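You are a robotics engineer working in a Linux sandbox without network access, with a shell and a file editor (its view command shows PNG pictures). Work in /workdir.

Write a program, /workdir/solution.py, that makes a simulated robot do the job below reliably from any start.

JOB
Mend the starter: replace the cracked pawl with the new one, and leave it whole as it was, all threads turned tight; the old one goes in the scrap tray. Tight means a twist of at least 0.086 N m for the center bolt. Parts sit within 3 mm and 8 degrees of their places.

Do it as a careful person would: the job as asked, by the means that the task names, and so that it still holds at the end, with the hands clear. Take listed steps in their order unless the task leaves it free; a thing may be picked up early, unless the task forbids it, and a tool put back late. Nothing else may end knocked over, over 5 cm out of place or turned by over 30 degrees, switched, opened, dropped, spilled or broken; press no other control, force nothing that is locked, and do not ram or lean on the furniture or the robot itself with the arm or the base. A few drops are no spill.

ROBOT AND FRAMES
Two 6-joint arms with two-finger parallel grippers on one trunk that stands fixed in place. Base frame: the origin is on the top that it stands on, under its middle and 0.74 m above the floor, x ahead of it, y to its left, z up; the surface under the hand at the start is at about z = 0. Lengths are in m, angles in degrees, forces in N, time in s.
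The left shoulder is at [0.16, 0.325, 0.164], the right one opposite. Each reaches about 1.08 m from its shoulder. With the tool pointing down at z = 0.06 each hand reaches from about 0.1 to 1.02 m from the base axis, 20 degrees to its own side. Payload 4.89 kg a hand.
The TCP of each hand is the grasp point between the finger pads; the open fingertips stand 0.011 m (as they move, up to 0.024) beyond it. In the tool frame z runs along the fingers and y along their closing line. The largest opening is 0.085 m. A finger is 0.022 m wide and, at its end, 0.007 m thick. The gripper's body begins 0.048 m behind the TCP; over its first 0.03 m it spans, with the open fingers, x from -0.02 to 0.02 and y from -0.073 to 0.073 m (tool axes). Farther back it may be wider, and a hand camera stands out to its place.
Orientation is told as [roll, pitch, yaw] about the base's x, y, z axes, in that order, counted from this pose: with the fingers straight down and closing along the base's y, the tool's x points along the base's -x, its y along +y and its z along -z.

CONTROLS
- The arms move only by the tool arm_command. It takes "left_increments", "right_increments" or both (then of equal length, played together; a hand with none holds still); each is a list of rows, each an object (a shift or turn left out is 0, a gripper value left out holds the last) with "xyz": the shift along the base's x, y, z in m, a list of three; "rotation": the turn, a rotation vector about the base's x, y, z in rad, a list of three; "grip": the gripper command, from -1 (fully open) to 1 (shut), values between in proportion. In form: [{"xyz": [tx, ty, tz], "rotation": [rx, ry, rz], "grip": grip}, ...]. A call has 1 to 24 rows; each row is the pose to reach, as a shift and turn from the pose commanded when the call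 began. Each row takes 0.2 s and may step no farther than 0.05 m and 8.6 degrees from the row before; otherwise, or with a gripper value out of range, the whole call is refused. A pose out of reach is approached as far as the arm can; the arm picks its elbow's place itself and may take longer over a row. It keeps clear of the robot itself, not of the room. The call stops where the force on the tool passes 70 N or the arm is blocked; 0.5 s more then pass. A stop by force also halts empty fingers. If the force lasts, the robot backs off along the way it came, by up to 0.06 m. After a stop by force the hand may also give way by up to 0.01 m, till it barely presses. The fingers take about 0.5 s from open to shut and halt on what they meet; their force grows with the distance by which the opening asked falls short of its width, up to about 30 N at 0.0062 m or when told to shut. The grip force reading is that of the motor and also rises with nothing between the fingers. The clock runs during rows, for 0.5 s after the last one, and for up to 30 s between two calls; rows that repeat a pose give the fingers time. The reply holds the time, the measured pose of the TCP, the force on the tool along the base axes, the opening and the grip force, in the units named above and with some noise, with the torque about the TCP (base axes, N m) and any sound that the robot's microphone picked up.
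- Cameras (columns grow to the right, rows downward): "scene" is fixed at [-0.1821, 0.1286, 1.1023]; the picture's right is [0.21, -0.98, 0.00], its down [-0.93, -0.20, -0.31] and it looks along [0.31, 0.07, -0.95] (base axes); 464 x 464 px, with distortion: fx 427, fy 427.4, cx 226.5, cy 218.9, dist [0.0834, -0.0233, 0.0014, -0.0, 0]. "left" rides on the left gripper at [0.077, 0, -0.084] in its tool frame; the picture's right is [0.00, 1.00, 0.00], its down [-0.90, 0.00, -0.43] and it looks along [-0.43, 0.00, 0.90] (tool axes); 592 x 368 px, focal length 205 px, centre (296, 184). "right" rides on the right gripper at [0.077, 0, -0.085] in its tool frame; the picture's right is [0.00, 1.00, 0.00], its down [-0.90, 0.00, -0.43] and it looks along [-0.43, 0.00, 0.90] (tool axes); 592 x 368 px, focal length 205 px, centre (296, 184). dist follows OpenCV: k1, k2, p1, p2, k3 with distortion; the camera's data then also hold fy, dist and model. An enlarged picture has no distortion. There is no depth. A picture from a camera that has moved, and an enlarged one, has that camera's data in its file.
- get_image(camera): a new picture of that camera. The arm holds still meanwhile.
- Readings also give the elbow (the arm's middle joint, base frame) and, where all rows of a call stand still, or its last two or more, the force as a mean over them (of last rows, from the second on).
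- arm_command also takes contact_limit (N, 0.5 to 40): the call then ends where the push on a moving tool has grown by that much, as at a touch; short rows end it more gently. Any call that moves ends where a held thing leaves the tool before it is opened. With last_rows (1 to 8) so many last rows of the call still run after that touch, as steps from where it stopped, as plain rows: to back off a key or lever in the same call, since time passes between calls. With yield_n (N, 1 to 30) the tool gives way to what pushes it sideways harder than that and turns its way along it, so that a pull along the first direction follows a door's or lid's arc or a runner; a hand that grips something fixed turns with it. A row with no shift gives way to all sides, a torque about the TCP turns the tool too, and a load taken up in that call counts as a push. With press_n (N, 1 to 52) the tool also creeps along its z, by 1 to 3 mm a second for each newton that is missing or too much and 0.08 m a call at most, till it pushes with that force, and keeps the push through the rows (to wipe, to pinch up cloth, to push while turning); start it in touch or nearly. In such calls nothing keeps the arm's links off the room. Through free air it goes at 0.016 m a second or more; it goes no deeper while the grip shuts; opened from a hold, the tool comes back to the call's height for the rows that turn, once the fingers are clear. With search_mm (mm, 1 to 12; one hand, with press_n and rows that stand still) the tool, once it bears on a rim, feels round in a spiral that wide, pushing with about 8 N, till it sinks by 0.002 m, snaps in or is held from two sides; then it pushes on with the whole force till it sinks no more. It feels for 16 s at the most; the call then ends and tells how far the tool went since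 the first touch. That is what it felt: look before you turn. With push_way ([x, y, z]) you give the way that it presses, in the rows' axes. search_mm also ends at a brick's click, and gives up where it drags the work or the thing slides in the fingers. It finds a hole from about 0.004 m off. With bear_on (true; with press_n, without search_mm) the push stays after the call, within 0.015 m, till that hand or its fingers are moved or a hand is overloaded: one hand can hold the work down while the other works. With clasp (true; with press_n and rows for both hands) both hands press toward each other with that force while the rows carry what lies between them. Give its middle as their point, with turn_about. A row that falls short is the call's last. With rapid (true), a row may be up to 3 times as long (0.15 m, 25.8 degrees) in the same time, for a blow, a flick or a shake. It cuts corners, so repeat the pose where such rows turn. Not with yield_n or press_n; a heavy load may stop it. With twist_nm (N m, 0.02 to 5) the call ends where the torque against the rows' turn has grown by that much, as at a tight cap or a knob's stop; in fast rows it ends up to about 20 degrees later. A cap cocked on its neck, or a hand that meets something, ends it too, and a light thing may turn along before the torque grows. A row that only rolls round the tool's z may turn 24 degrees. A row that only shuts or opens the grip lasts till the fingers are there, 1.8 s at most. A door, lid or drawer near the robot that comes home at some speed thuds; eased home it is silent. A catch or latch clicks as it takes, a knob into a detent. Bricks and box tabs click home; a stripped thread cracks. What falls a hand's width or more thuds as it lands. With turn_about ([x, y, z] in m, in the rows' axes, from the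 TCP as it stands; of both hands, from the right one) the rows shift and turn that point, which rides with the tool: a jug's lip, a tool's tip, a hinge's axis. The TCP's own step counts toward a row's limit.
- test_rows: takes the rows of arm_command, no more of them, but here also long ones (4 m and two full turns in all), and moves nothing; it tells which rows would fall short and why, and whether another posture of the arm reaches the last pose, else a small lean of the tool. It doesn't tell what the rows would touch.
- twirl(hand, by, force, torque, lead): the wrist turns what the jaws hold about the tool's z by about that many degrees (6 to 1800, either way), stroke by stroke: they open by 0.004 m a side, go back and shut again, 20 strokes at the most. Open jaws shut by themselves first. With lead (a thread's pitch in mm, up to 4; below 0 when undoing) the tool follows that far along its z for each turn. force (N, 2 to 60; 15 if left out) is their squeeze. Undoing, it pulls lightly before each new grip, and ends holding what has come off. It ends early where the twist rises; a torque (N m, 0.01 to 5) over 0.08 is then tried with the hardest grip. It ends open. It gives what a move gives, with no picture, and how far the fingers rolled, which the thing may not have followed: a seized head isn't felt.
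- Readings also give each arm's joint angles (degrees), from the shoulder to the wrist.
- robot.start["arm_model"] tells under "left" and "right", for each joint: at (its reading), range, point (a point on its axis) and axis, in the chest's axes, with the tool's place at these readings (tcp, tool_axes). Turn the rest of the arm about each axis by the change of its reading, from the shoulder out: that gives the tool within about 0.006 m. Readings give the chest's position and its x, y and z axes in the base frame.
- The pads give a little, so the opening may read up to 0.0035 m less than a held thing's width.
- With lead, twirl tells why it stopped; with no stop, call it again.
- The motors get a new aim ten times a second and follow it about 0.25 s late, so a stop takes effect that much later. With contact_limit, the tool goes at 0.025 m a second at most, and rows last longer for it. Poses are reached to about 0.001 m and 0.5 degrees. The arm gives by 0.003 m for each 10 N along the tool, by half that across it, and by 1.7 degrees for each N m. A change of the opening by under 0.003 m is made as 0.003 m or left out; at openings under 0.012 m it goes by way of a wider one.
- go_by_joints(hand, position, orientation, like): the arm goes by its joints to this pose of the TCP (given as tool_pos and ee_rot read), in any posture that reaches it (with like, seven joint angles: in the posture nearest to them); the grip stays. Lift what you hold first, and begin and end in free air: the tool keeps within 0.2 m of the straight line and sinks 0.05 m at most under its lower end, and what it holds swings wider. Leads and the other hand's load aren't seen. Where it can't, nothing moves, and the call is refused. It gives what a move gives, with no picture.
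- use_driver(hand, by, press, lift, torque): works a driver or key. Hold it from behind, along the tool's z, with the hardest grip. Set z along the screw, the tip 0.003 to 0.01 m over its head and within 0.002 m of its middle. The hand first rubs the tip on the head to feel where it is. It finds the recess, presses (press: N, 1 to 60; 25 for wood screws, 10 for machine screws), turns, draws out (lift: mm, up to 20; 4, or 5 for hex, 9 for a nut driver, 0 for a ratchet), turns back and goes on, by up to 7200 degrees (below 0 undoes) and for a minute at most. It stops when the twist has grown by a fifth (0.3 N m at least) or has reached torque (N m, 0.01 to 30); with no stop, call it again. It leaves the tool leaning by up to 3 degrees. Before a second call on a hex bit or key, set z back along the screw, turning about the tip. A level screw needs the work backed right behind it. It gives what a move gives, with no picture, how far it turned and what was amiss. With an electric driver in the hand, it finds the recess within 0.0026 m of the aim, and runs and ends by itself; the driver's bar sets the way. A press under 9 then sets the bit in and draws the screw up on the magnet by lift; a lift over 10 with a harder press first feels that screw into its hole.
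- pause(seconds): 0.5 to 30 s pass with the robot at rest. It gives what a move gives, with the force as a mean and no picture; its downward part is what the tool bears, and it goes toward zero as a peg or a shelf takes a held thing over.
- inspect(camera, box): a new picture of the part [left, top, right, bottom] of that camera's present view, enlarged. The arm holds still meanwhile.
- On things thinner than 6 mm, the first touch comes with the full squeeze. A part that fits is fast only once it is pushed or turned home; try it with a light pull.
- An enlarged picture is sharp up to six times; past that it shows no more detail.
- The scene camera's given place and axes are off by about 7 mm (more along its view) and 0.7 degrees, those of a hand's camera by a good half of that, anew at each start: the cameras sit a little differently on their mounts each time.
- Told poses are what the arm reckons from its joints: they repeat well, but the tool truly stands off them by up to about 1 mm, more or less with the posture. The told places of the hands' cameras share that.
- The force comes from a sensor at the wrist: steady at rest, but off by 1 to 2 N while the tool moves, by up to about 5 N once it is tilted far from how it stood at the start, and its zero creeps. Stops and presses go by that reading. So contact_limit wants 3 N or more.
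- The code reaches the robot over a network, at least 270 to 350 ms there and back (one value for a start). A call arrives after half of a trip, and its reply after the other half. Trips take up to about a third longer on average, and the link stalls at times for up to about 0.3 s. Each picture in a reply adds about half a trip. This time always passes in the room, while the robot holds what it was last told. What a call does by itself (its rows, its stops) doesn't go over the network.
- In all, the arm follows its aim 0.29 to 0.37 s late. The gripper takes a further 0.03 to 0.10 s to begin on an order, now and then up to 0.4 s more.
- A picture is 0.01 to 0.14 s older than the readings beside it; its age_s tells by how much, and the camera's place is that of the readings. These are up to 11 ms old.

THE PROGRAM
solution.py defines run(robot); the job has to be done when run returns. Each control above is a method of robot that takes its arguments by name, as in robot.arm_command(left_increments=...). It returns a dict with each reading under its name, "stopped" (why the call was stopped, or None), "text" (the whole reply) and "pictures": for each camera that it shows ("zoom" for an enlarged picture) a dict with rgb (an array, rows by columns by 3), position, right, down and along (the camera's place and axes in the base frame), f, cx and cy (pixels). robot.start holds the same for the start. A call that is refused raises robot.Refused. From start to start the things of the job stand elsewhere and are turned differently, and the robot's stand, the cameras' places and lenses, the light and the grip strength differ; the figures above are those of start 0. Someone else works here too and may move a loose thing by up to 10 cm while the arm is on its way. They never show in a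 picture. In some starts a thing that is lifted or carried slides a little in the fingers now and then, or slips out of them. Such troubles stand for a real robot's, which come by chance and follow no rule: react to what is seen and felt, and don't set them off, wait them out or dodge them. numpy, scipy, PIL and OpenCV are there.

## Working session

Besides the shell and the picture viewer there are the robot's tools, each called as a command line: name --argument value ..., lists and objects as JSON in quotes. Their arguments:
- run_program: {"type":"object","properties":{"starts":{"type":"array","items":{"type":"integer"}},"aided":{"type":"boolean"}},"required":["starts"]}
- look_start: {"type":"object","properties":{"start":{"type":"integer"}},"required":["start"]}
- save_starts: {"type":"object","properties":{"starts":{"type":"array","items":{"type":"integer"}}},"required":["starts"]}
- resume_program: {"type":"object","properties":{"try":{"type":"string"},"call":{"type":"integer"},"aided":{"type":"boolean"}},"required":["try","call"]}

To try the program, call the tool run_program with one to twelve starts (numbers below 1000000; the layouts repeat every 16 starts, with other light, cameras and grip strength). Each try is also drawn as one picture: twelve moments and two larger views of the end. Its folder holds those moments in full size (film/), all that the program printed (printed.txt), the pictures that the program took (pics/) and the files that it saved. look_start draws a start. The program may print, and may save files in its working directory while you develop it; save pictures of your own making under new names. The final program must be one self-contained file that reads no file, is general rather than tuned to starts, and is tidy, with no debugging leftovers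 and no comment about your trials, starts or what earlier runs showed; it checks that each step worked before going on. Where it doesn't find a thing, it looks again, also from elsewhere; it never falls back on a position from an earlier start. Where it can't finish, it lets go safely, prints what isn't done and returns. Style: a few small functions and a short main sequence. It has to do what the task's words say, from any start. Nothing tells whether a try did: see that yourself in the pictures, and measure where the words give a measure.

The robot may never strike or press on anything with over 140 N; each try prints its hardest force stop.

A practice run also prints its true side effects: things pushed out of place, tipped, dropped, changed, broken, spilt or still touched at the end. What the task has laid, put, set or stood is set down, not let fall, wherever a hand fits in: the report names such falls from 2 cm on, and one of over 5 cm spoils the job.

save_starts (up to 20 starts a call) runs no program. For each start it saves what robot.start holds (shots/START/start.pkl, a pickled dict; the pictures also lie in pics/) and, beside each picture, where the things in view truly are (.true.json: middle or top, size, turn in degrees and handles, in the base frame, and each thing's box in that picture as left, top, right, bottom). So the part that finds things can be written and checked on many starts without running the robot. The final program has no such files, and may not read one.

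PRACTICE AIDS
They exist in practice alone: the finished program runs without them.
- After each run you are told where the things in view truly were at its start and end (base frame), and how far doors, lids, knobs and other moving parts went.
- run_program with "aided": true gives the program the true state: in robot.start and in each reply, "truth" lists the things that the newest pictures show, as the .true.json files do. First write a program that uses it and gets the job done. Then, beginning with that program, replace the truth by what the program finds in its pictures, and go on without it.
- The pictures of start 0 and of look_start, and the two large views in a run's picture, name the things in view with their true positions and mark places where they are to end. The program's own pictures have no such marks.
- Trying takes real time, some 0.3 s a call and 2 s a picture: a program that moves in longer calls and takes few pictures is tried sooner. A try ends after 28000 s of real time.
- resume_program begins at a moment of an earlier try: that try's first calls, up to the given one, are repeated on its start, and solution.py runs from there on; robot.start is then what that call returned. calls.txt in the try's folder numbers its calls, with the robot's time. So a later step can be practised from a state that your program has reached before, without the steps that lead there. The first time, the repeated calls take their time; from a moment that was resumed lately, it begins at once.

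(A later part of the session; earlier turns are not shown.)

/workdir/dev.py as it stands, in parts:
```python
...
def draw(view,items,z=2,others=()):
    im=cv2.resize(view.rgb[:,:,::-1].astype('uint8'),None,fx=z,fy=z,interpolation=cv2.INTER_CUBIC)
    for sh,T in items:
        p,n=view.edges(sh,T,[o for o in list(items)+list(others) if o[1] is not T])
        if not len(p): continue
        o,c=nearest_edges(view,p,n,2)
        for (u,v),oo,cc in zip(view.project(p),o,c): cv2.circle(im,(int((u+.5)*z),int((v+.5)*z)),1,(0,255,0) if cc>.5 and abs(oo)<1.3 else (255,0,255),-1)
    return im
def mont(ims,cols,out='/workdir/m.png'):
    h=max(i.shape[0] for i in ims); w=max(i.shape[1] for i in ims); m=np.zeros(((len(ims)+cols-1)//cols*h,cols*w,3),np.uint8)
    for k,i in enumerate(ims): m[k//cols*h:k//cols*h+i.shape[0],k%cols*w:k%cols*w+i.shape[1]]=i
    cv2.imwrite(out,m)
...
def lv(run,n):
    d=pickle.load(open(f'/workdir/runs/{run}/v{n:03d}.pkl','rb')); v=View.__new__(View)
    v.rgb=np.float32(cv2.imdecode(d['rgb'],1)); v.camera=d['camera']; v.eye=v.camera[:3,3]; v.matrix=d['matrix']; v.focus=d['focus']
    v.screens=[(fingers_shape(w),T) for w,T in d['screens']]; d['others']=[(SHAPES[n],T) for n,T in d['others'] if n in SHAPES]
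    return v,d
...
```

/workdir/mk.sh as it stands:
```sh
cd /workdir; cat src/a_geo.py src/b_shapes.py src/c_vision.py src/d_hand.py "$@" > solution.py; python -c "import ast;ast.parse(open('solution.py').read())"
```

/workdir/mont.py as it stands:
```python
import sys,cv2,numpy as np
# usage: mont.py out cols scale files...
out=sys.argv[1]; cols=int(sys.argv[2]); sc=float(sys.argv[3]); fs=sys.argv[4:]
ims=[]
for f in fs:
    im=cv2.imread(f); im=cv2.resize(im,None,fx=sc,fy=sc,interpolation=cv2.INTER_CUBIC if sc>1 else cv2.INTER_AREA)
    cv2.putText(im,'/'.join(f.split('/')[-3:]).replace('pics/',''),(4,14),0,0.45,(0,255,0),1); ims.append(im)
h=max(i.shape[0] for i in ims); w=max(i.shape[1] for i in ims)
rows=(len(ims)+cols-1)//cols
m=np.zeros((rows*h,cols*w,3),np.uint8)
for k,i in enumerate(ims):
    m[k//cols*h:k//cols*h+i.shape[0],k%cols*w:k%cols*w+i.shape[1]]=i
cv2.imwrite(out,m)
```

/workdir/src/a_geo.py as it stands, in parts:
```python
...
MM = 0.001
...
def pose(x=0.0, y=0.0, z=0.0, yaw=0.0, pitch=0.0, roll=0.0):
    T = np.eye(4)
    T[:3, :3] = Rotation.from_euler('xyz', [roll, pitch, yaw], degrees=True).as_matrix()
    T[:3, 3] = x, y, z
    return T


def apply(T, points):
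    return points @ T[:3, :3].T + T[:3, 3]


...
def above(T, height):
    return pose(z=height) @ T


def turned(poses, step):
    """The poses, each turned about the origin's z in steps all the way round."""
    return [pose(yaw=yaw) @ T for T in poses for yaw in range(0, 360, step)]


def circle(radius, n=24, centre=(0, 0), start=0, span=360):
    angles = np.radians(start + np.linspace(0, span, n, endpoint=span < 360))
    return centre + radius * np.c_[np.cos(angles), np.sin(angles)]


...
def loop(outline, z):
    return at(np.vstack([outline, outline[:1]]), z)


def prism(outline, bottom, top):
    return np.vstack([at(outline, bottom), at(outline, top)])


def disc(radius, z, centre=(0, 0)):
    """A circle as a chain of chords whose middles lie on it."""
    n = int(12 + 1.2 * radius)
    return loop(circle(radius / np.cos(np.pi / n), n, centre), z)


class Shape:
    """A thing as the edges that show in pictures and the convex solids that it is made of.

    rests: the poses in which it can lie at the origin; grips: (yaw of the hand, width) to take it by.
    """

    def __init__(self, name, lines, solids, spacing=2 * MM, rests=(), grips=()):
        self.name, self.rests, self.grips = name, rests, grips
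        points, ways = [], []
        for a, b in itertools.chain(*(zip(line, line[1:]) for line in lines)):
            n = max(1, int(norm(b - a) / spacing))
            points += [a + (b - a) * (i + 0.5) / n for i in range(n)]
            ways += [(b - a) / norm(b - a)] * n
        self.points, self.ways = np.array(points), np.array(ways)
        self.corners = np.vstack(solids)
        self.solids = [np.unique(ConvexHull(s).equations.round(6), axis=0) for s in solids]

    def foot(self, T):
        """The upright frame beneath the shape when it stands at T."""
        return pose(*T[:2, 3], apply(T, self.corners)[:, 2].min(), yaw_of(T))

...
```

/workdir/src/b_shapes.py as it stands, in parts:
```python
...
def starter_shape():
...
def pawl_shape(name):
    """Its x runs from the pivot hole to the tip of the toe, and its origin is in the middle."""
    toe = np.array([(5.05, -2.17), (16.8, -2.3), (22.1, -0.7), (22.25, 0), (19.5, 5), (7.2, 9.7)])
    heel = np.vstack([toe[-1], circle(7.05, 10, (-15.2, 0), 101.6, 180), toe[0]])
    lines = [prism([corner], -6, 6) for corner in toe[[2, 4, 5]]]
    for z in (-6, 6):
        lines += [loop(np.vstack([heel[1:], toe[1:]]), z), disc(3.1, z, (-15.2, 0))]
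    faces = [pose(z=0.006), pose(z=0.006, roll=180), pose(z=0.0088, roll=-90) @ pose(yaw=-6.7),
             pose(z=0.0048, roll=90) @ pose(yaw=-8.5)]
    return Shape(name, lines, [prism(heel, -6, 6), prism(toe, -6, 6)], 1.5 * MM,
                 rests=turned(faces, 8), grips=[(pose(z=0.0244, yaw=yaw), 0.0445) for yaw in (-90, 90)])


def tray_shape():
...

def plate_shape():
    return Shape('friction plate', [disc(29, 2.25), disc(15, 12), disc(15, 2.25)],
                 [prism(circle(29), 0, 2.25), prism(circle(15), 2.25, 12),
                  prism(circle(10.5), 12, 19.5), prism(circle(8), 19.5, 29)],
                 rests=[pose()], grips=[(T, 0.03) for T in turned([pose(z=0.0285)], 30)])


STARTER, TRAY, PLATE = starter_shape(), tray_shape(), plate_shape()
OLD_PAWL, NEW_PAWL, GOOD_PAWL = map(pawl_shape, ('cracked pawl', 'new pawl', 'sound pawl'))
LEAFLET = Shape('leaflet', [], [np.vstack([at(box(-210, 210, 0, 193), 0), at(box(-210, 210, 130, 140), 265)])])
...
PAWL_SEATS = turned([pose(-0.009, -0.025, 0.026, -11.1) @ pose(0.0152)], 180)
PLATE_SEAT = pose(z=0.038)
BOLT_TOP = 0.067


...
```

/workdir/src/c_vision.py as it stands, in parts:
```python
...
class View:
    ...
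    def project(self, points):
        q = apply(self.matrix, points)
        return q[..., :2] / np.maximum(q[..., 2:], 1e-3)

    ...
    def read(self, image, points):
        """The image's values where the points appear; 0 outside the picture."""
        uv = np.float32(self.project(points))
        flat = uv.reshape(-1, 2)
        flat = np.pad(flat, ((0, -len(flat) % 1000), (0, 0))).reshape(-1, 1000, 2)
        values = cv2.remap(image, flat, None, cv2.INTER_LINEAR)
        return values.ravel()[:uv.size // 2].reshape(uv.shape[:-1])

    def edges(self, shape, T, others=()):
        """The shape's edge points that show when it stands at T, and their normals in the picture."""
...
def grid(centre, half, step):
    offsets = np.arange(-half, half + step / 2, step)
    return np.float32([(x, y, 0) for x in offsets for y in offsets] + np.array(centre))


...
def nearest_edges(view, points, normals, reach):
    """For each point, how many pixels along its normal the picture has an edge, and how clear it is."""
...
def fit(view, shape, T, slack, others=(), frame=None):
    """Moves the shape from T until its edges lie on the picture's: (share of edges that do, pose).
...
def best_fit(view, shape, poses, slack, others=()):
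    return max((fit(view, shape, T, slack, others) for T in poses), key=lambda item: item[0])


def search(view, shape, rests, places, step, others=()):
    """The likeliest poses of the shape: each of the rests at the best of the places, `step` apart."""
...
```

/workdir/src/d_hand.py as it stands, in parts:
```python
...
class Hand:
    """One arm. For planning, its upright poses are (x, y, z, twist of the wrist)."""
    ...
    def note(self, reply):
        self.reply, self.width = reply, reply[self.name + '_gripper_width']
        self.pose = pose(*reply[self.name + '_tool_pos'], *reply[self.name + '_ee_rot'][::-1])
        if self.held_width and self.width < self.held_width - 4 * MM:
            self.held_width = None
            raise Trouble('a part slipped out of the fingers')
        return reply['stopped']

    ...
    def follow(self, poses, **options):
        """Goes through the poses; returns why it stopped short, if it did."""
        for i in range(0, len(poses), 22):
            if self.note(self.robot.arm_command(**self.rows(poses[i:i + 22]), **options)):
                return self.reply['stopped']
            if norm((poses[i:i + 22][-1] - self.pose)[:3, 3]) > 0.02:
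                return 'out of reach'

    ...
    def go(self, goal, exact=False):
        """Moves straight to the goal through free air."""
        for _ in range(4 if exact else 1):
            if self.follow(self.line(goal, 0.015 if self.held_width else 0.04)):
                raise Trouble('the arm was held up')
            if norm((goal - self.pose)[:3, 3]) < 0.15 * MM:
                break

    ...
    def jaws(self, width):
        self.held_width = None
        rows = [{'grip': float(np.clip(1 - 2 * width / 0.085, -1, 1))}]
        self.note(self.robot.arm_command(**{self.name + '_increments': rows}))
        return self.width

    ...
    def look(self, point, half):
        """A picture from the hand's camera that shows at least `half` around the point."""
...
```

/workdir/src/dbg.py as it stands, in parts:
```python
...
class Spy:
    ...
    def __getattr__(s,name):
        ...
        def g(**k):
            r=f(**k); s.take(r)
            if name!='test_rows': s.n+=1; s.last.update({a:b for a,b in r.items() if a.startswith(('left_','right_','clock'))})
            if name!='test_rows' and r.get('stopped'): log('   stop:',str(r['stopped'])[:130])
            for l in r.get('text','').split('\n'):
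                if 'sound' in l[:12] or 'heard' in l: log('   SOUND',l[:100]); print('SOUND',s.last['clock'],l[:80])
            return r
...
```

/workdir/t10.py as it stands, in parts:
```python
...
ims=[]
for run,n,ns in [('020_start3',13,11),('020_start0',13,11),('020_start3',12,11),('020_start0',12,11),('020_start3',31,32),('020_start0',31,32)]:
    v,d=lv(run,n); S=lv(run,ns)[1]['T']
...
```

resume_program --try "runs/020_start3" --call 25

```text
start 3: the program ran to its end; ended at 111 s after 47 calls; force stops 0; side effects: none; picture: runs/021_start3/film.png
truly, at the start (base frame, m): recoil starter middle [0.058, -0.179, 0.027], turned 91.0 degrees; new pawl middle [0.116, -0.036, 0.006], turned 61.0 degrees; starter pawl middle [0.049, -0.185, 0.032], turned -89.0 degrees; friction plate middle [0.074, -0.179, 0.044], turned 91.0 degrees; spacer washer middle [0.074, -0.179, 0.054], turned 91.0 degrees; center bolt middle [0.074, -0.179, 0.053], turned 91.0 degrees; cracked pawl middle [0.1, -0.173, 0.032], turned 91.0 degrees; scrap top [0.015, 0.17, 0.004], turned 90.0 degrees
truly, at the end (base frame, m): recoil starter middle [0.058, -0.179, 0.027], turned 91.0 degrees; new pawl middle [0.116, -0.036, 0.006], turned 61.0 degrees; starter pawl middle [0.049, -0.185, 0.032], turned -89.0 degrees; friction plate middle [0.074, -0.179, 0.044], turned 91.0 degrees; spacer washer middle [0.074, -0.179, 0.054], turned 91.0 degrees; center bolt middle [0.074, -0.179, 0.053], turned 91.0 degrees; cracked pawl middle [0.1, -0.173, 0.032], turned 91.0 degrees; scrap top [0.015, 0.17, 0.004], turned 90.0 degrees; scrap tray middle [0.015, 0.17, 0.015], turned 90.0 degrees; recoil starter leaflet middle [-0.18, -0.23, 0.133], turned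 88.0 degrees
still [[-0.1, 0.0, 0.1], [0.0, 0.0, 0.0], [0.0, 0.0, 0.0], [0.0, 0.0, 0.0], [0.0, 0.0, 0.0]]
down2 [[0.0, 0.1, -0.2], [0.0, 0.0, -0.1], [0.0, 0.0, -0.0], [0.0, 0.1, -0.2], [-0.1, 0.1, 0.2], [-0.1, 0.0, 0.3], [0.3, -0.1, -0.0], [-0.2, 0.1, -0.2]]
down10 [[0.1, 0.2, 0.5], [-0.2, 0.0, -0.3], [0.3, -0.3, 0.2], [-0.2, 0.2, -0.3]]
up10 [[0.1, -0.4, 0.1], [-0.1, 0.5, 0.0], [0.2, -0.3, -0.1], [-0.1, 0.1, 0.1]]
x.3 [[-0.2, 0.0, 0.0], [-0.3, 0.0, 0.0], [-0.3, 0.0, 0.0], [0.3, -0.3, -0.1], [-0.3, -0.1, 0.1], [-0.3, 0.0, 0.0]]
-x.3 [[0.3, 0.1, 0.0], [0.3, -0.1, 0.0], [0.3, 0.0, 0.0], [-0.3, 0.5, 0.0], [0.3, 0.0, -0.1], [0.3, 0.0, 0.0]]
y.3 [[0.0, -0.3, 0.1], [0.0, -0.3, -0.1], [-1.2, 0.2, -0.1], [0.8, 0.5, 0.5], [-0.1, -0.3, 0.0], [0.0, -0.3, 0.0]]
pause [[0.0, 0.0, 0.0], [0.0, 0.0, 0.0], [0.0, 0.0, 0.0], [0.0, 0.0, 0.0], [0.0, 0.0, 0.0], [0.0, 0.0, 0.0]]
```

View /workdir/m.png

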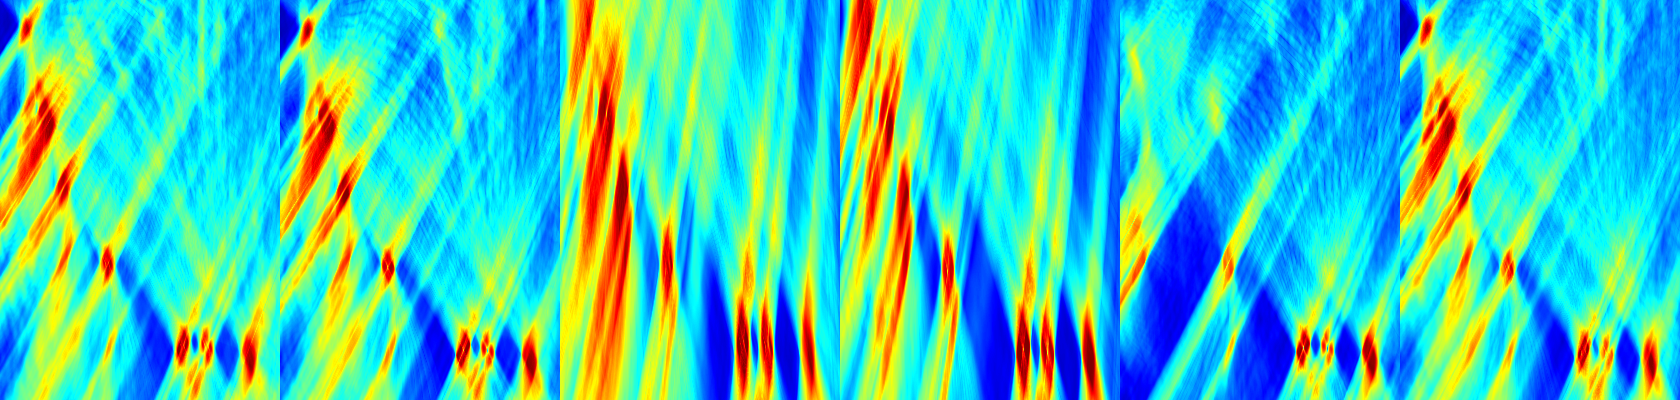

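```bash
cd /workdir && cat > e5.py <<'EOF'
def run(robot):
    robot.start=robot.pause(seconds=0.5)
    h=Hand(robot,'left',{LEAFLET:pose(5,5)})
    h.jaws(0); h.go(pose(0.19,-0.05,0.10,120))
    aim=h.pose[:3,3].copy()
    def cmd(d,n=1,**k):
        d=np.array(d)*MM; aim[:]+=d
        h.note(robot.arm_command(left_increments=[{'xyz':list(d*(i+1)/n)} for i in range(n)],**k))
        return np.round((h.pose[:3,3]-aim)*1000,1).tolist()
    print('down3',[cmd([0,0,-3]) for i in range(8)])
    print('updown',[cmd([0,0,s*5],2) for i in range(4) for s in (1,-1)])
    print('side',[[cmd([5*c,5*s,5],2),cmd([-5*c,-5*s,-5],2)][1] for c,s in circle(1,8)])
    print('side same',[[cmd([5,5,5],2),cmd([-5,-5,-5],2)][1] for i in range(6)])
    print('big',[[cmd([30*c,30*s,30],3),cmd([-30*c,-30*s,-10],3),cmd([0,0,-20],3)][2] for c,s in circle(1,8)])
    print(cmd([0,0,-55],18,contact_limit=4),h.reply['stopped']); print(cmd([0,0,10],3))
    print(h.pose[2,3]); print(cmd([0,0,-12],4,contact_limit=4)); z=h.pose[2,3]
    h.follow([h.pose]*14,press_n=30,bear_on=True); print('pressed',h.pose[2,3]-z,h.reply['text'][-300:]); print(cmd([0,0,20],4),h.pose[2,3]-z)
EOF
sh mk.sh e5.py
python - <<'EOF'
import sys; sys.path.insert(0,'/workdir')
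from dev import *
from scipy.optimize import minimize
data=[]
for run,n,ns in [('020_start3',13,11),('020_start0',13,11),('020_start3',12,11),('020_start0',12,11),('020_start3',31,32),('020_start0',31,32)]:
    v,d=lv(run,n); S=lv(run,ns)[1]['T']
    s,S=fit(v,STARTER,S,(MM,MM,.2*MM,1,.1,.1),[(PLATE,S@PLATE_SEAT)])
    out=[]
    for r,z,hid in [(29,1.8,1),(24.3,3,1),(25.1,3,1),(22.2,3,1),(15,11.7,0),(15,3,1),(10.5,19,0),(10.5,12,1)]:
        sh=Shape('c',[disc(r,z)],[prism(circle(r-.1),0,z)],MM); T=S@PLATE_SEAT
        p,nn=v.edges(sh,T,[(Shape('h',[],[prism(circle(14.7),2,11.5),prism(circle(10.2),12,19),prism(circle(8),19,35)]),T)])
        o,c=nearest_edges(v,p,nn,1.5); l=apply(inv(T),p); uv=v.project(p)
        J=np.transpose([((v.project(apply(T,l+dl))-uv)*nn).sum(1) for dl in (l*(1,1,0)/r,np.array([0,0,MM]))])
        w=c*(abs(o)<2); x=np.linalg.lstsq(J*w[:,None],o*w,rcond=None)[0]
        out.append('%.2f,%.1f(%.1f)'%(r+x[0],z+x[1],w.mean()))
    print(*out)
EOF
```

```text
29.00,2.1(1.0) 24.29,3.5(0.9) 24.95,3.1(0.9) 22.19,2.8(1.0) 14.97,11.5(1.0) 14.93,3.2(1.0) 10.46,19.0(1.0) 10.43,12.4(0.9)
28.99,2.0(1.0) 24.38,3.3(0.9) 25.01,2.8(0.9) 22.03,2.8(1.0) 15.00,11.2(1.0) 15.00,3.2(1.0) 10.52,18.6(1.0) 10.44,12.1(0.9)
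28.97,2.0(1.0) 24.36,3.6(1.0) 24.89,3.4(1.0) 22.21,2.7(1.0) 14.94,11.7(1.0) 14.91,3.5(0.9) 10.39,18.9(1.0) 10.51,12.8(1.0)
28.95,1.8(1.0) 24.42,3.2(1.0) 24.94,3.1(1.0) 22.08,2.8(1.0) 15.01,11.0(1.0) 14.96,3.0(0.9) 10.46,18.5(1.0) 10.49,12.0(1.0)
29.06,1.9(1.0) 24.34,3.5(0.9) 24.99,3.0(0.8) 22.10,2.7(1.0) 15.02,11.4(0.9) 14.98,3.3(0.9) 10.48,19.3(0.5) 10.47,12.0(0.3)
29.01,2.0(1.0) 24.38,3.1(0.9) 25.03,2.7(0.9) 22.21,3.1(1.0) 14.95,11.3(1.0) 14.91,2.8(1.0) 10.53,18.7(1.0) 10.45,12.0(0.9)
```

resume_program --try "runs/020_start3" --call 25

```text
start 3: the program ran to its end; ended at 161 s after 76 calls; force stops 0; side effects: none; picture: runs/022_start3/film.png
truly, at the start (base frame, m): recoil starter middle [0.058, -0.179, 0.027], turned 91.0 degrees; new pawl middle [0.116, -0.036, 0.006], turned 61.0 degrees; starter pawl middle [0.049, -0.185, 0.032], turned -89.0 degrees; friction plate middle [0.074, -0.179, 0.044], turned 91.0 degrees; spacer washer middle [0.074, -0.179, 0.054], turned 91.0 degrees; center bolt middle [0.074, -0.179, 0.053], turned 91.0 degrees; cracked pawl middle [0.1, -0.173, 0.032], turned 91.0 degrees; scrap top [0.015, 0.17, 0.004], turned 90.0 degrees
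truly, at the end (base frame, m): recoil starter middle [0.058, -0.179, 0.027], turned 91.0 degrees; new pawl middle [0.116, -0.036, 0.006], turned 61.0 degrees; starter pawl middle [0.049, -0.185, 0.032], turned -89.0 degrees; friction plate middle [0.074, -0.179, 0.044], turned 91.0 degrees; spacer washer middle [0.074, -0.179, 0.054], turned 91.0 degrees; center bolt middle [0.074, -0.179, 0.053], turned 91.0 degrees; cracked pawl middle [0.1, -0.173, 0.032], turned 91.0 degrees; scrap top [0.015, 0.17, 0.004], turned 90.0 degrees; scrap tray middle [0.015, 0.17, 0.015], turned 90.0 degrees; recoil starter leaflet middle [-0.18, -0.23, 0.133], turned 88.0 degrees
down3 [[0.2, 0.2, -0.3], [0.0, 0.1, -0.4], [0.1, -0.4, 0.2], [0.1, -0.1, -0.3], [0.1, -0.1, -0.3], [0.2, -0.3, 0.1], [0.2, -0.4, 0.1], [0.3, -0.4, 0.1]]
updown [[0.2, -0.3, -0.4], [0.2, -0.5, 0.2], [0.4, -0.4, 0.2], [0.4, -0.6, -0.1], [0.3, -0.3, 0.2], [0.4, -0.7, -0.3], [0.6, -0.8, 0.2], [-0.3, -0.3, -0.3]]
side [[1.0, -0.2, 0.1], [1.2, -0.4, 0.5], [1.3, -0.3, 0.1], [0.4, -0.5, 0.4], [0.3, -0.7, -0.3], [0.8, -0.3, -0.2], [0.5, -0.7, -0.1], [0.2, 0.3, 0.0]]
side same [[0.2, -0.2, -0.2], [-0.1, -0.4, -0.4], [0.1, -0.2, 0.4], [0.3, -0.7, -0.1], [0.0, -0.5, -0.3], [-0.1, -0.5, 0.3]]
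big [[-21.3, -1.5, -20.2], [-21.6, -1.7, -19.8], [-21.3, -1.5, -19.7], [-21.6, -1.4, -20.4], [-21.5, -1.1, -19.9], [-21.3, -1.9, -19.7], [-21.4, -1.8, -19.9], [-21.7, -1.0, -20.3]]
[-21.6, -1.1, -5.3] stopped in row 15 (left hand): the force on the tool changed by as much as was asked; the commanded pose now lies on the row's line, as far along as the tool got
[-21.4, -1.3, -5.1]
0.0341
[-21.8, -1.1, -3.2]
pressed -9.99999999999994e-05 0.0851
right_grip_force: 0.0
right_joint angles: [-80.6, -3.0, 0.0, 95.3, 92.2, 89.8, 9.3]
right_elbow: [0.063, -0.3968, 0.5882]
left joints allow a turn about the tool's z of: [0.0, -340.0]
chest position: [-0.0, 0.0001, 0.1642]
chest axes: [[1.0, 0.0, 0.0001], [0.0, 1.0, 0.0], [-0.0001, 0.0, 1.0]]
[-21.4, -1.2, -14.1] 0.009099999999999997
```

```bash
cd /workdir && python - <<'EOF'
s=open('/workdir/src/b_shapes.py').read()
a=s.index('def plate_shape'); b=s.index('OLD_PAWL, NEW')
s=s[:a]+'''def round_grips(height):
    return turned([pose(z=height)], 30)


STARTER, TRAY = starter_shape(), tray_shape()
PLATE = Shape('friction plate', [disc(29, 2), disc(22.15, 2.8), disc(14.95, 3.1), disc(15, 11.4)],
              [prism(circle(29), 0, 2), prism(circle(14.9), 2, 11.4)],
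              rests=[pose()], width=0.03, grips=round_grips(0.0285))
WASHER = Shape('spacer washer', [disc(10.45, 0.1), disc(10.5, 6.8)], [prism(circle(10.4), 0, 6.8)], MM,
               rests=[pose()], width=0.021, grips=round_grips(0.0262))
BOLT = Shape('center bolt', [loop(circle(7.3, 6), 9.5), disc(9, 0.2), disc(8.7, 1.4)],
             [prism(circle(7.3, 6), 1.4, 9.5), prism(circle(8.7), 0, 1.4)], MM,
             rests=turned([pose()], 5)[:12], width=0.013, grips=round_grips(0.0275))
'''+s[b:]
s=s.replace("rests=turned(faces, 8), grips=[(pose(z=0.0244, yaw=yaw), 0.0445) for yaw in (-90, 90)])","rests=turned(faces, 8), width=0.0445, grips=turned([pose(z=0.0244, yaw=90)], 180))")
s=s.replace("PLATE_SEAT = pose(z=0.038)\n","PLATE_SEAT = pose(z=0.038)\nSTACK = {PLATE: 0, WASHER: 0.012, BOLT: 0.0195}     # heights above the plate's bottom\n")
open('/workdir/src/b_shapes.py','w').write(s)
s=open('/workdir/src/a_geo.py').read()
s=s.replace("rests=(), grips=()):\n        self.name, self.rests, self.grips = name, rests, grips","rests=(), width=None, grips=()):\n        self.name, self.rests, self.width, self.grips = name, rests, width, grips")
s=s.replace("rests: the poses in which it can lie at the origin; grips: (yaw of the hand, width) to take it by.","rests: the poses in which it can lie at the origin; grips: the hand's poses to take it, from its foot.")
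open('/workdir/src/a_geo.py','w').write(s)
EOF
cat > t11.py <<'EOF'
from dev import *
ims=[]
for run,n in [('020_start3',13),('020_start3',14),('020_start3',27),('020_start3',28),('020_start3',30),('020_start3',31),('020_start0',13),('020_start0',14),('020_start0',26),('020_start0',28),('020_start0',30),('020_start0',31)]:
    v,d=lv(run,n); P=d['T']; z0=P[2,3]
    if abs(z0)<.003 or abs(z0-.038)<.003: P=pose(*P[:2,3],round(z0/.038)*.038)
    up=0.006*(abs(z0-.038)<.003)
    oth=[(WASHER,above(P,.012)),(BOLT,above(P,.0195+up))]
    s,P=fit(v,PLATE,P,(MM,MM,.3*MM,2,.3,.3),oth); P=pose(*P[:3,3]); out=[run,n,'%.2f'%s,'z%.1f'%(P[2,3]*1000)]; items=[(PLATE,P)]
    for sh,z,o in[(BOLT,.0195+up,[]),(WASHER,.012,None)]:
        T=above(P,z); o=[items[-1]] if o is None else o
        f=search(v,sh,sh.rests,grid(T[:3,3],.006,.5*MM),.5*MM,o)
        s,T=best_fit(v,sh,f[:3],(MM,MM,.3*MM,2,.3,.3),o); items.append((sh,T))
        out+=['| %.2f'%s,np.round(apply(inv(v.screens[0][1]),T[:3,3]-(0,0,z))*1000-apply(inv(v.screens[0][1]),P[:3,3])*1000,1)]
    print(*out); ims.append(draw(v,items,1)[60:,150:450])
mont([cv2.resize(i,None,fx=1.3,fy=1.3) for i in ims],4)
EOF
python t11.py
```

```text
020_start3 13 1.00 z37.9 | 1.00 [-0.5 -0.1  0.3] | 0.98 [ 0.1 -0.  -0.2]
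020_start3 14 0.97 z-0.7 | 0.88 [ 0.8 -0.6  0.2] | 0.98 [ 0.1 -0.  -0.1]
020_start3 27 1.00 z-0.2 | 0.96 [-1.6 -0.8 -0.1] | 0.97 [-0.4 -0.  -0.1]
020_start3 28 0.98 z-0.5 | 0.93 [-1.3 -0.6  0.3] | 0.97 [ 0.1 -0.1 -0.3]
020_start3 30 0.95 z59.5 | 0.94 [ 0.  -0.5 -0.4] | 0.91 [ 0.  -0.  -0.1]
020_start3 31 0.90 z37.9 | 0.68 [-3.2  2.7  0.2] | 0.82 [5.3 4.2 0.3]
020_start0 13 1.00 z37.8 | 1.00 [-0.5  0.   0.2] | 0.96 [ 0.  -0.  -0.2]
020_start0 14 0.97 z-0.6 | 0.92 [ 1.3  0.2 -0.5] | 0.99 [-0.  -0.1 -0.2]
020_start0 26 0.97 z-0.7 | 0.92 [ 1.1 -0.3 -0.2] | 1.00 [-0.1 -0.  -0.2]
020_start0 28 0.92 z60.0 | 1.00 [ 1.8  0.  -0.5] | 0.96 [-0.2  0.1  0.1]
020_start0 30 0.94 z60.1 | 0.99 [ 1.4  0.1 -0.4] | 0.93 [-0.   0.1  0.2]
020_start0 31 0.99 z37.7 | 0.99 [-0.3 -0.2  0.2] | 0.98 [ 0.1 -0.  -0.2]
```

View /workdir/m.png

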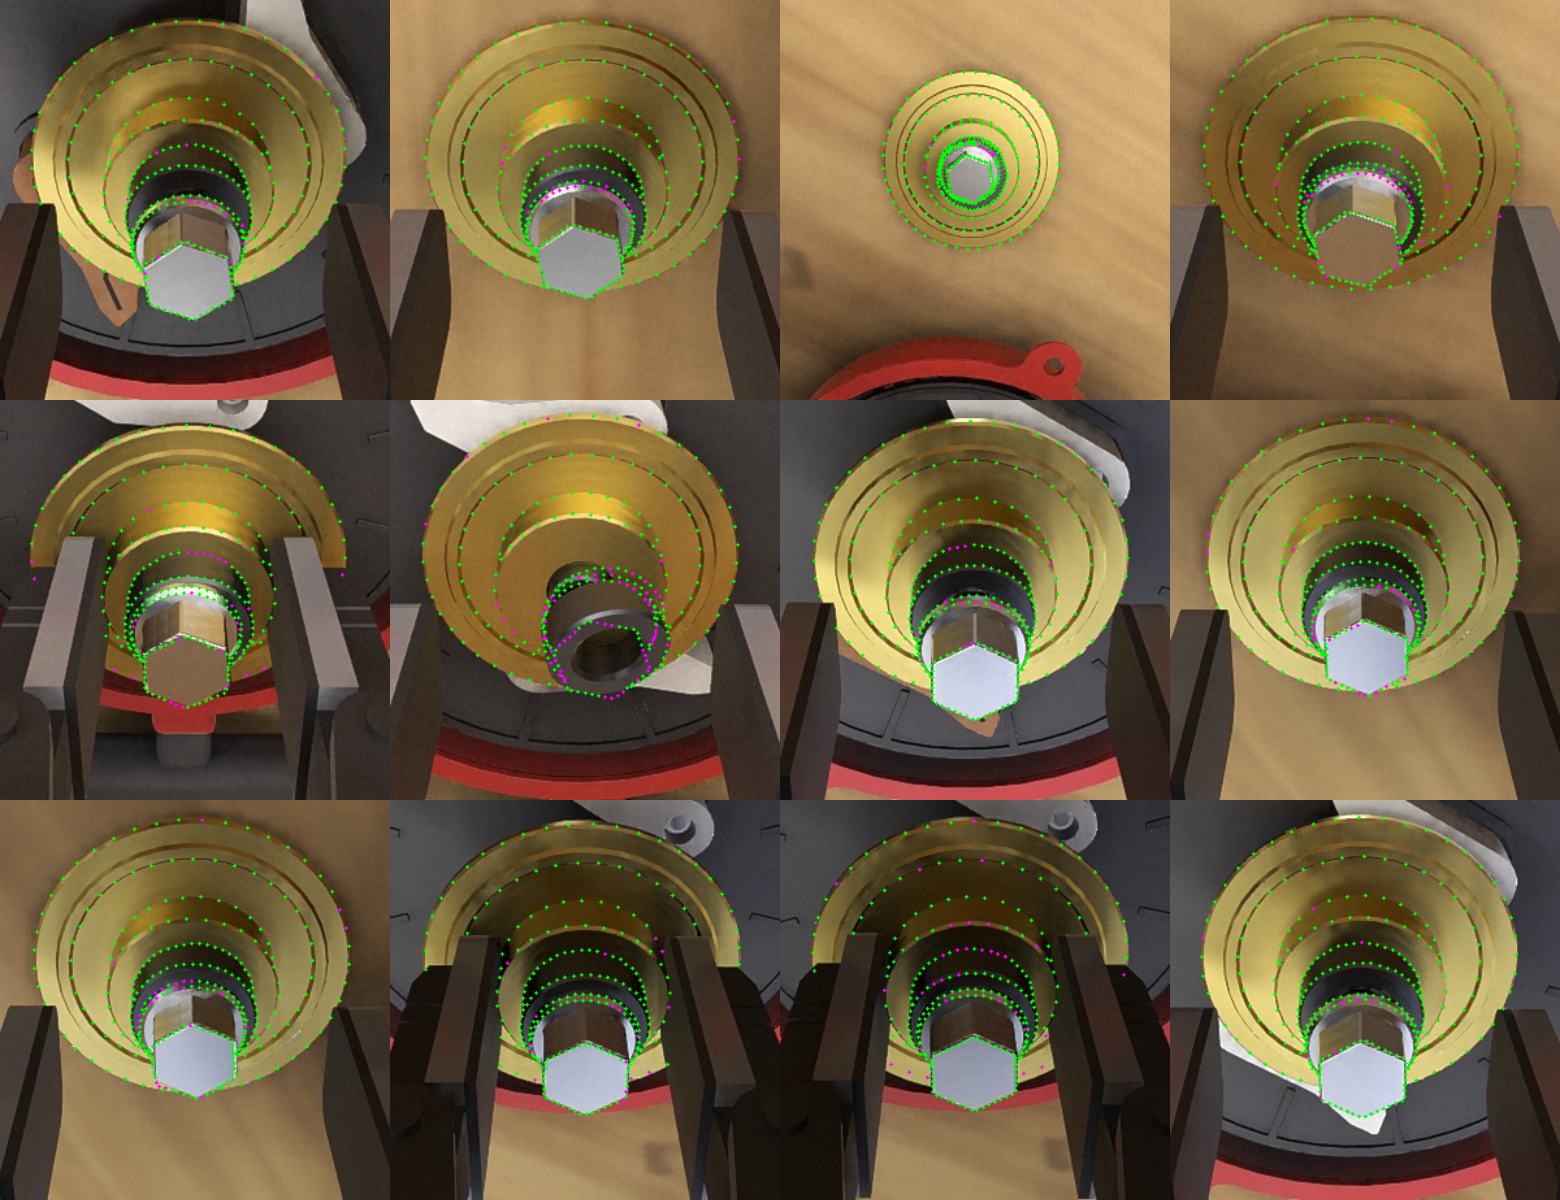

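```bash
cd /workdir && sed -n 224,232p runs/020_start3/calls.txt | cut -c1-200; cat > e5.py <<'EOF'
def run(robot):
    h=Hand(robot,'left',{LEAFLET:pose(5,5)})
    def tr():
        return [(t['name'][-5:],np.round(np.array(t['centre'])*1000).astype(int).tolist(),t['tilt']) for t in h.reply['truth'] if t['name'] in('center bolt','spacer washer','friction plate','recoil starter')]
    for i in range(11):
        h.note(robot.arm_command(left_increments=[{'xyz':[0,0,-0.002]}]))
        h.look(apply(h.pose,np.array([0,0,-0.008])),0.025)
        print(np.round(h.pose[:3,3]*1000,1),h.reply['left_force'],tr())
EOF
sh mk.sh e5.py
```

```text
224 496.4 s test_rows
225 500.1 s arm_command
226 501.5 s pause
227 501.8 s inspect
228 503.6 s pause
229 503.9 s inspect
230 505.3 s arm_command
231 506.4 s arm_command
232 507.5 s arm_command
```

resume_program --try "runs/020_start3" --call 227 --aided true

```text
start 3: the program ran to its end; ended at 535 s after 33 calls; force stops 0; side effects: rs pawl0 is still touched; picture: runs/023_start3/film.png
truly, at the start (base frame, m): recoil starter middle [0.058, -0.179, 0.027], turned 91.0 degrees; new pawl middle [0.116, -0.036, 0.006], turned 61.0 degrees; starter pawl middle [0.049, -0.185, 0.032], turned -89.0 degrees; friction plate middle [0.074, -0.179, 0.044], turned 91.0 degrees; spacer washer middle [0.074, -0.179, 0.054], turned 91.0 degrees; center bolt middle [0.074, -0.179, 0.053], turned 91.0 degrees; cracked pawl middle [0.1, -0.173, 0.032], turned 91.0 degrees; scrap top [0.015, 0.17, 0.004], turned 90.0 degrees
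truly, at the end (base frame, m): recoil starter middle [0.058, -0.178, 0.027], turned 92.0 degrees; new pawl middle [0.099, -0.171, 0.032], turned 93.0 degrees; starter pawl middle [0.049, -0.184, 0.032], turned -88.0 degrees; friction plate middle [0.19, -0.12, 0.006], turned 120.0 degrees; spacer washer middle [0.19, -0.12, 0.015], turned 120.0 degrees; center bolt middle [0.19, -0.119, 0.015], turned 158.0 degrees; cracked pawl middle [0.014, 0.147, 0.01], turned 42.0 degrees; scrap top [0.015, 0.17, 0.004], turned 90.0 degrees; recoil starter leaflet middle [-0.18, -0.23, 0.133], turned 88.0 degrees; scrap tray middle [0.015, 0.17, 0.015], turned 90.0 degrees
[ 102.3 -170.7   70.9] [-0.5, 0.8, 0.6] [('arter', [58, -178, 27], 0), ('plate', [190, -120, 6], 0), ('asher', [190, -120, 15], 0), (' bolt', [190, -119, 15], 0)]
[ 102.2 -170.7   69. ] [-0.2, 0.2, 0.3] [('arter', [58, -178, 27], 0), ('plate', [190, -120, 6], 0), ('asher', [190, -120, 15], 0), (' bolt', [190, -119, 15], 0)]
[ 102.2 -170.7   66.8] [-0.3, 0.3, 0.0] [('arter', [58, -178, 27], 0), ('plate', [190, -120, 6], 0), ('asher', [190, -120, 15], 0), (' bolt', [190, -119, 15], 0)]
[ 102.2 -170.7   64.6] [-0.1, 0.7, 0.0] [('arter', [58, -178, 27], 0), ('plate', [190, -120, 6], 0), ('asher', [190, -120, 15], 0), (' bolt', [190, -119, 15], 0)]
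[ 102.  -170.8   62.7] [0.0, 0.5, 0.0] [('arter', [58, -178, 27], 0), ('plate', [190, -120, 6], 0), ('asher', [190, -120, 15], 0), (' bolt', [190, -119, 15], 0)]
[ 102.1 -170.8   60.6] [-0.1, 0.7, 0.1] [('arter', [58, -178, 27], 0), ('plate', [190, -120, 6], 0), ('asher', [190, -120, 15], 0), (' bolt', [190, -119, 15], 0)]
[ 102.2 -170.9   58.6] [-0.3, 0.5, 0.2] [('arter', [58, -178, 27], 0), ('plate', [190, -120, 6], 0), ('asher', [190, -120, 15], 0), (' bolt', [190, -119, 15], 0)]
[ 102.3 -170.8   56.5] [-0.2, 0.3, 0.3] [('arter', [58, -178, 27], 0), ('plate', [190, -120, 6], 0), ('asher', [190, -120, 15], 0), (' bolt', [190, -119, 15], 0)]
[ 102.2 -170.6   54.4] [-0.2, 0.6, 0.2] [('arter', [58, -178, 27], 0), ('plate', [190, -120, 6], 0), ('asher', [190, -120, 15], 0), (' bolt', [190, -119, 15], 0)]
[ 102.2 -170.8   52.3] [-0.3, 0.2, 0.1] [('arter', [58, -178, 27], 0), ('plate', [190, -120, 6], 0), ('asher', [190, -120, 15], 0), (' bolt', [190, -119, 15], 0)]
[ 102.1 -170.7   51.4] [-0.2, 0.9, 3.0] [('arter', [58, -178, 27], 0), ('plate', [190, -120, 6], 0), ('asher', [190, -120, 15], 0), (' bolt', [190, -119, 15], 0)]
```

```bash
cd /workdir && awk '$2>553 && $2<570' runs/020_start3/calls.txt | cut -c1-100 | tr '\n' ';'; sed -i "s/if name!='test_rows': s.n+=1; s.last/s.n+=1\n            if name!='test_rows': s.last/" src/dbg.py
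```

```text
270 556.0 s arm_command;271 557.3 s pause;272 557.6 s inspect;273 559.3 s pause;274 559.7 s inspect;275 561.1 s arm_command;276 563.9 s arm_command;277 565.2 s arm_command;278 566.3 s arm_command;279 567.6 s pause;280 568.0 s inspect;281 569.6 s pause;282 569.9 s inspect;
```

resume_program --try "runs/020_start3" --call 275 --aided true

```text
start 3: the program ran to its end; ended at 594 s after 33 calls; force stops 0; side effects: rs plate is still touched; picture: runs/024_start3/film.png
truly, at the start (base frame, m): recoil starter middle [0.058, -0.179, 0.027], turned 91.0 degrees; new pawl middle [0.116, -0.036, 0.006], turned 61.0 degrees; starter pawl middle [0.049, -0.185, 0.032], turned -89.0 degrees; friction plate middle [0.074, -0.179, 0.044], turned 91.0 degrees; spacer washer middle [0.074, -0.179, 0.054], turned 91.0 degrees; center bolt middle [0.074, -0.179, 0.053], turned 91.0 degrees; cracked pawl middle [0.1, -0.173, 0.032], turned 91.0 degrees; scrap top [0.015, 0.17, 0.004], turned 90.0 degrees
truly, at the end (base frame, m): recoil starter middle [0.059, -0.178, 0.027], turned 92.0 degrees; new pawl middle [0.1, -0.171, 0.032], turned 93.0 degrees; starter pawl middle [0.05, -0.184, 0.032], turned -88.0 degrees; friction plate middle [0.075, -0.178, 0.044], turned 87.0 degrees; spacer washer middle [0.073, -0.178, 0.056], turned 89.0 degrees; center bolt middle [0.003, -0.269, 0.01], turned -25.0 degrees; cracked pawl middle [0.014, 0.147, 0.01], turned 42.0 degrees; scrap top [0.015, 0.17, 0.004], turned 90.0 degrees; recoil starter leaflet middle [-0.18, -0.23, 0.133], turned 88.0 degrees; scrap tray middle [0.015, 0.17, 0.015], turned 90.0 degrees
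[  74.5 -177.7   85.2] [-0.1, 0.5, -1.1] [('arter', [57, -178, 27], 0), ('plate', [75, -178, 63], 1), ('asher', [75, -178, 73], 1), (' bolt', [76, -177, 72], 1)]
[  74.3 -177.8   82.8] [-0.2, 0.4, -1.2] [('arter', [57, -178, 27], 0), ('plate', [75, -178, 61], 1), ('asher', [75, -178, 70], 1), (' bolt', [76, -177, 70], 1)]
[  74.3 -177.9   81.4] [-0.2, 0.4, -1.2] [('arter', [57, -178, 27], 0), ('plate', [75, -178, 59], 1), ('asher', [75, -178, 69], 1), (' bolt', [76, -177, 69], 1)]
[  74.3 -177.7   79.1] [-0.6, 1.2, -0.8] [('arter', [57, -178, 27], 0), ('plate', [74, -177, 57], 1), ('asher', [75, -178, 67], 1), (' bolt', [75, -177, 66], 1)]
[  74.3 -177.7   79.1] [-0.5, 2.6, 4.8] [('arter', [57, -178, 27], 0), ('plate', [74, -178, 57], 1), ('asher', [75, -178, 67], 1), (' bolt', [75, -177, 66], 1)]
[  74.1 -177.6   75.3] [-0.4, 0.7, -0.8] [('arter', [57, -178, 27], 0), ('plate', [74, -177, 53], 1), ('asher', [75, -178, 63], 1), (' bolt', [75, -177, 62], 1)]
[  74.5 -177.9   73.3] [0.0, 0.5, -1.0] [('arter', [59, -178, 27], 0), ('plate', [75, -178, 51], 2), ('asher', [73, -177, 60], 2), (' bolt', [3, -269, 10], 105)]
[  74.7 -177.9   71.5] [0.0, 0.5, -1.0] [('arter', [59, -178, 27], 0), ('plate', [75, -178, 49], 2), ('asher', [73, -177, 59], 2), (' bolt', [3, -269, 10], 105)]
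[  74.6 -177.9   68.8] [-0.4, 0.6, -0.6] [('arter', [59, -178, 27], 0), ('plate', [75, -178, 47], 2), ('asher', [73, -177, 57], 7), (' bolt', [3, -269, 10], 105)]
[  74.7 -177.6   67.4] [-0.7, 0.5, -0.9] [('arter', [59, -178, 27], 0), ('plate', [75, -178, 45], 2), ('asher', [73, -177, 57], 13), (' bolt', [3, -269, 10], 105)]
[  74.5 -177.9   66.4] [-0.8, 1.3, 3.2] [('arter', [59, -178, 27], 0), ('plate', [75, -178, 44], 1), ('asher', [73, -178, 56], 15), (' bolt', [3, -269, 10], 105)]
```

```bash
cd /workdir && ls runs/024_start3/pics | grep png | tr '\n' ' '; python mont.py m.png 4 0.75 $(ls runs/024_start3/pics/*zoom.png | tail -11 | sed -n '1p;3,9p'); grep -i sound runs/024_start3/*.txt | head
```

```text
316_zoom.png 319_zoom.png 322_zoom.png 325_zoom.png 328_zoom.png 331_zoom.png 334_zoom.png 337_zoom.png 341_zoom.png 344_zoom.png 347_zoom.png 
```

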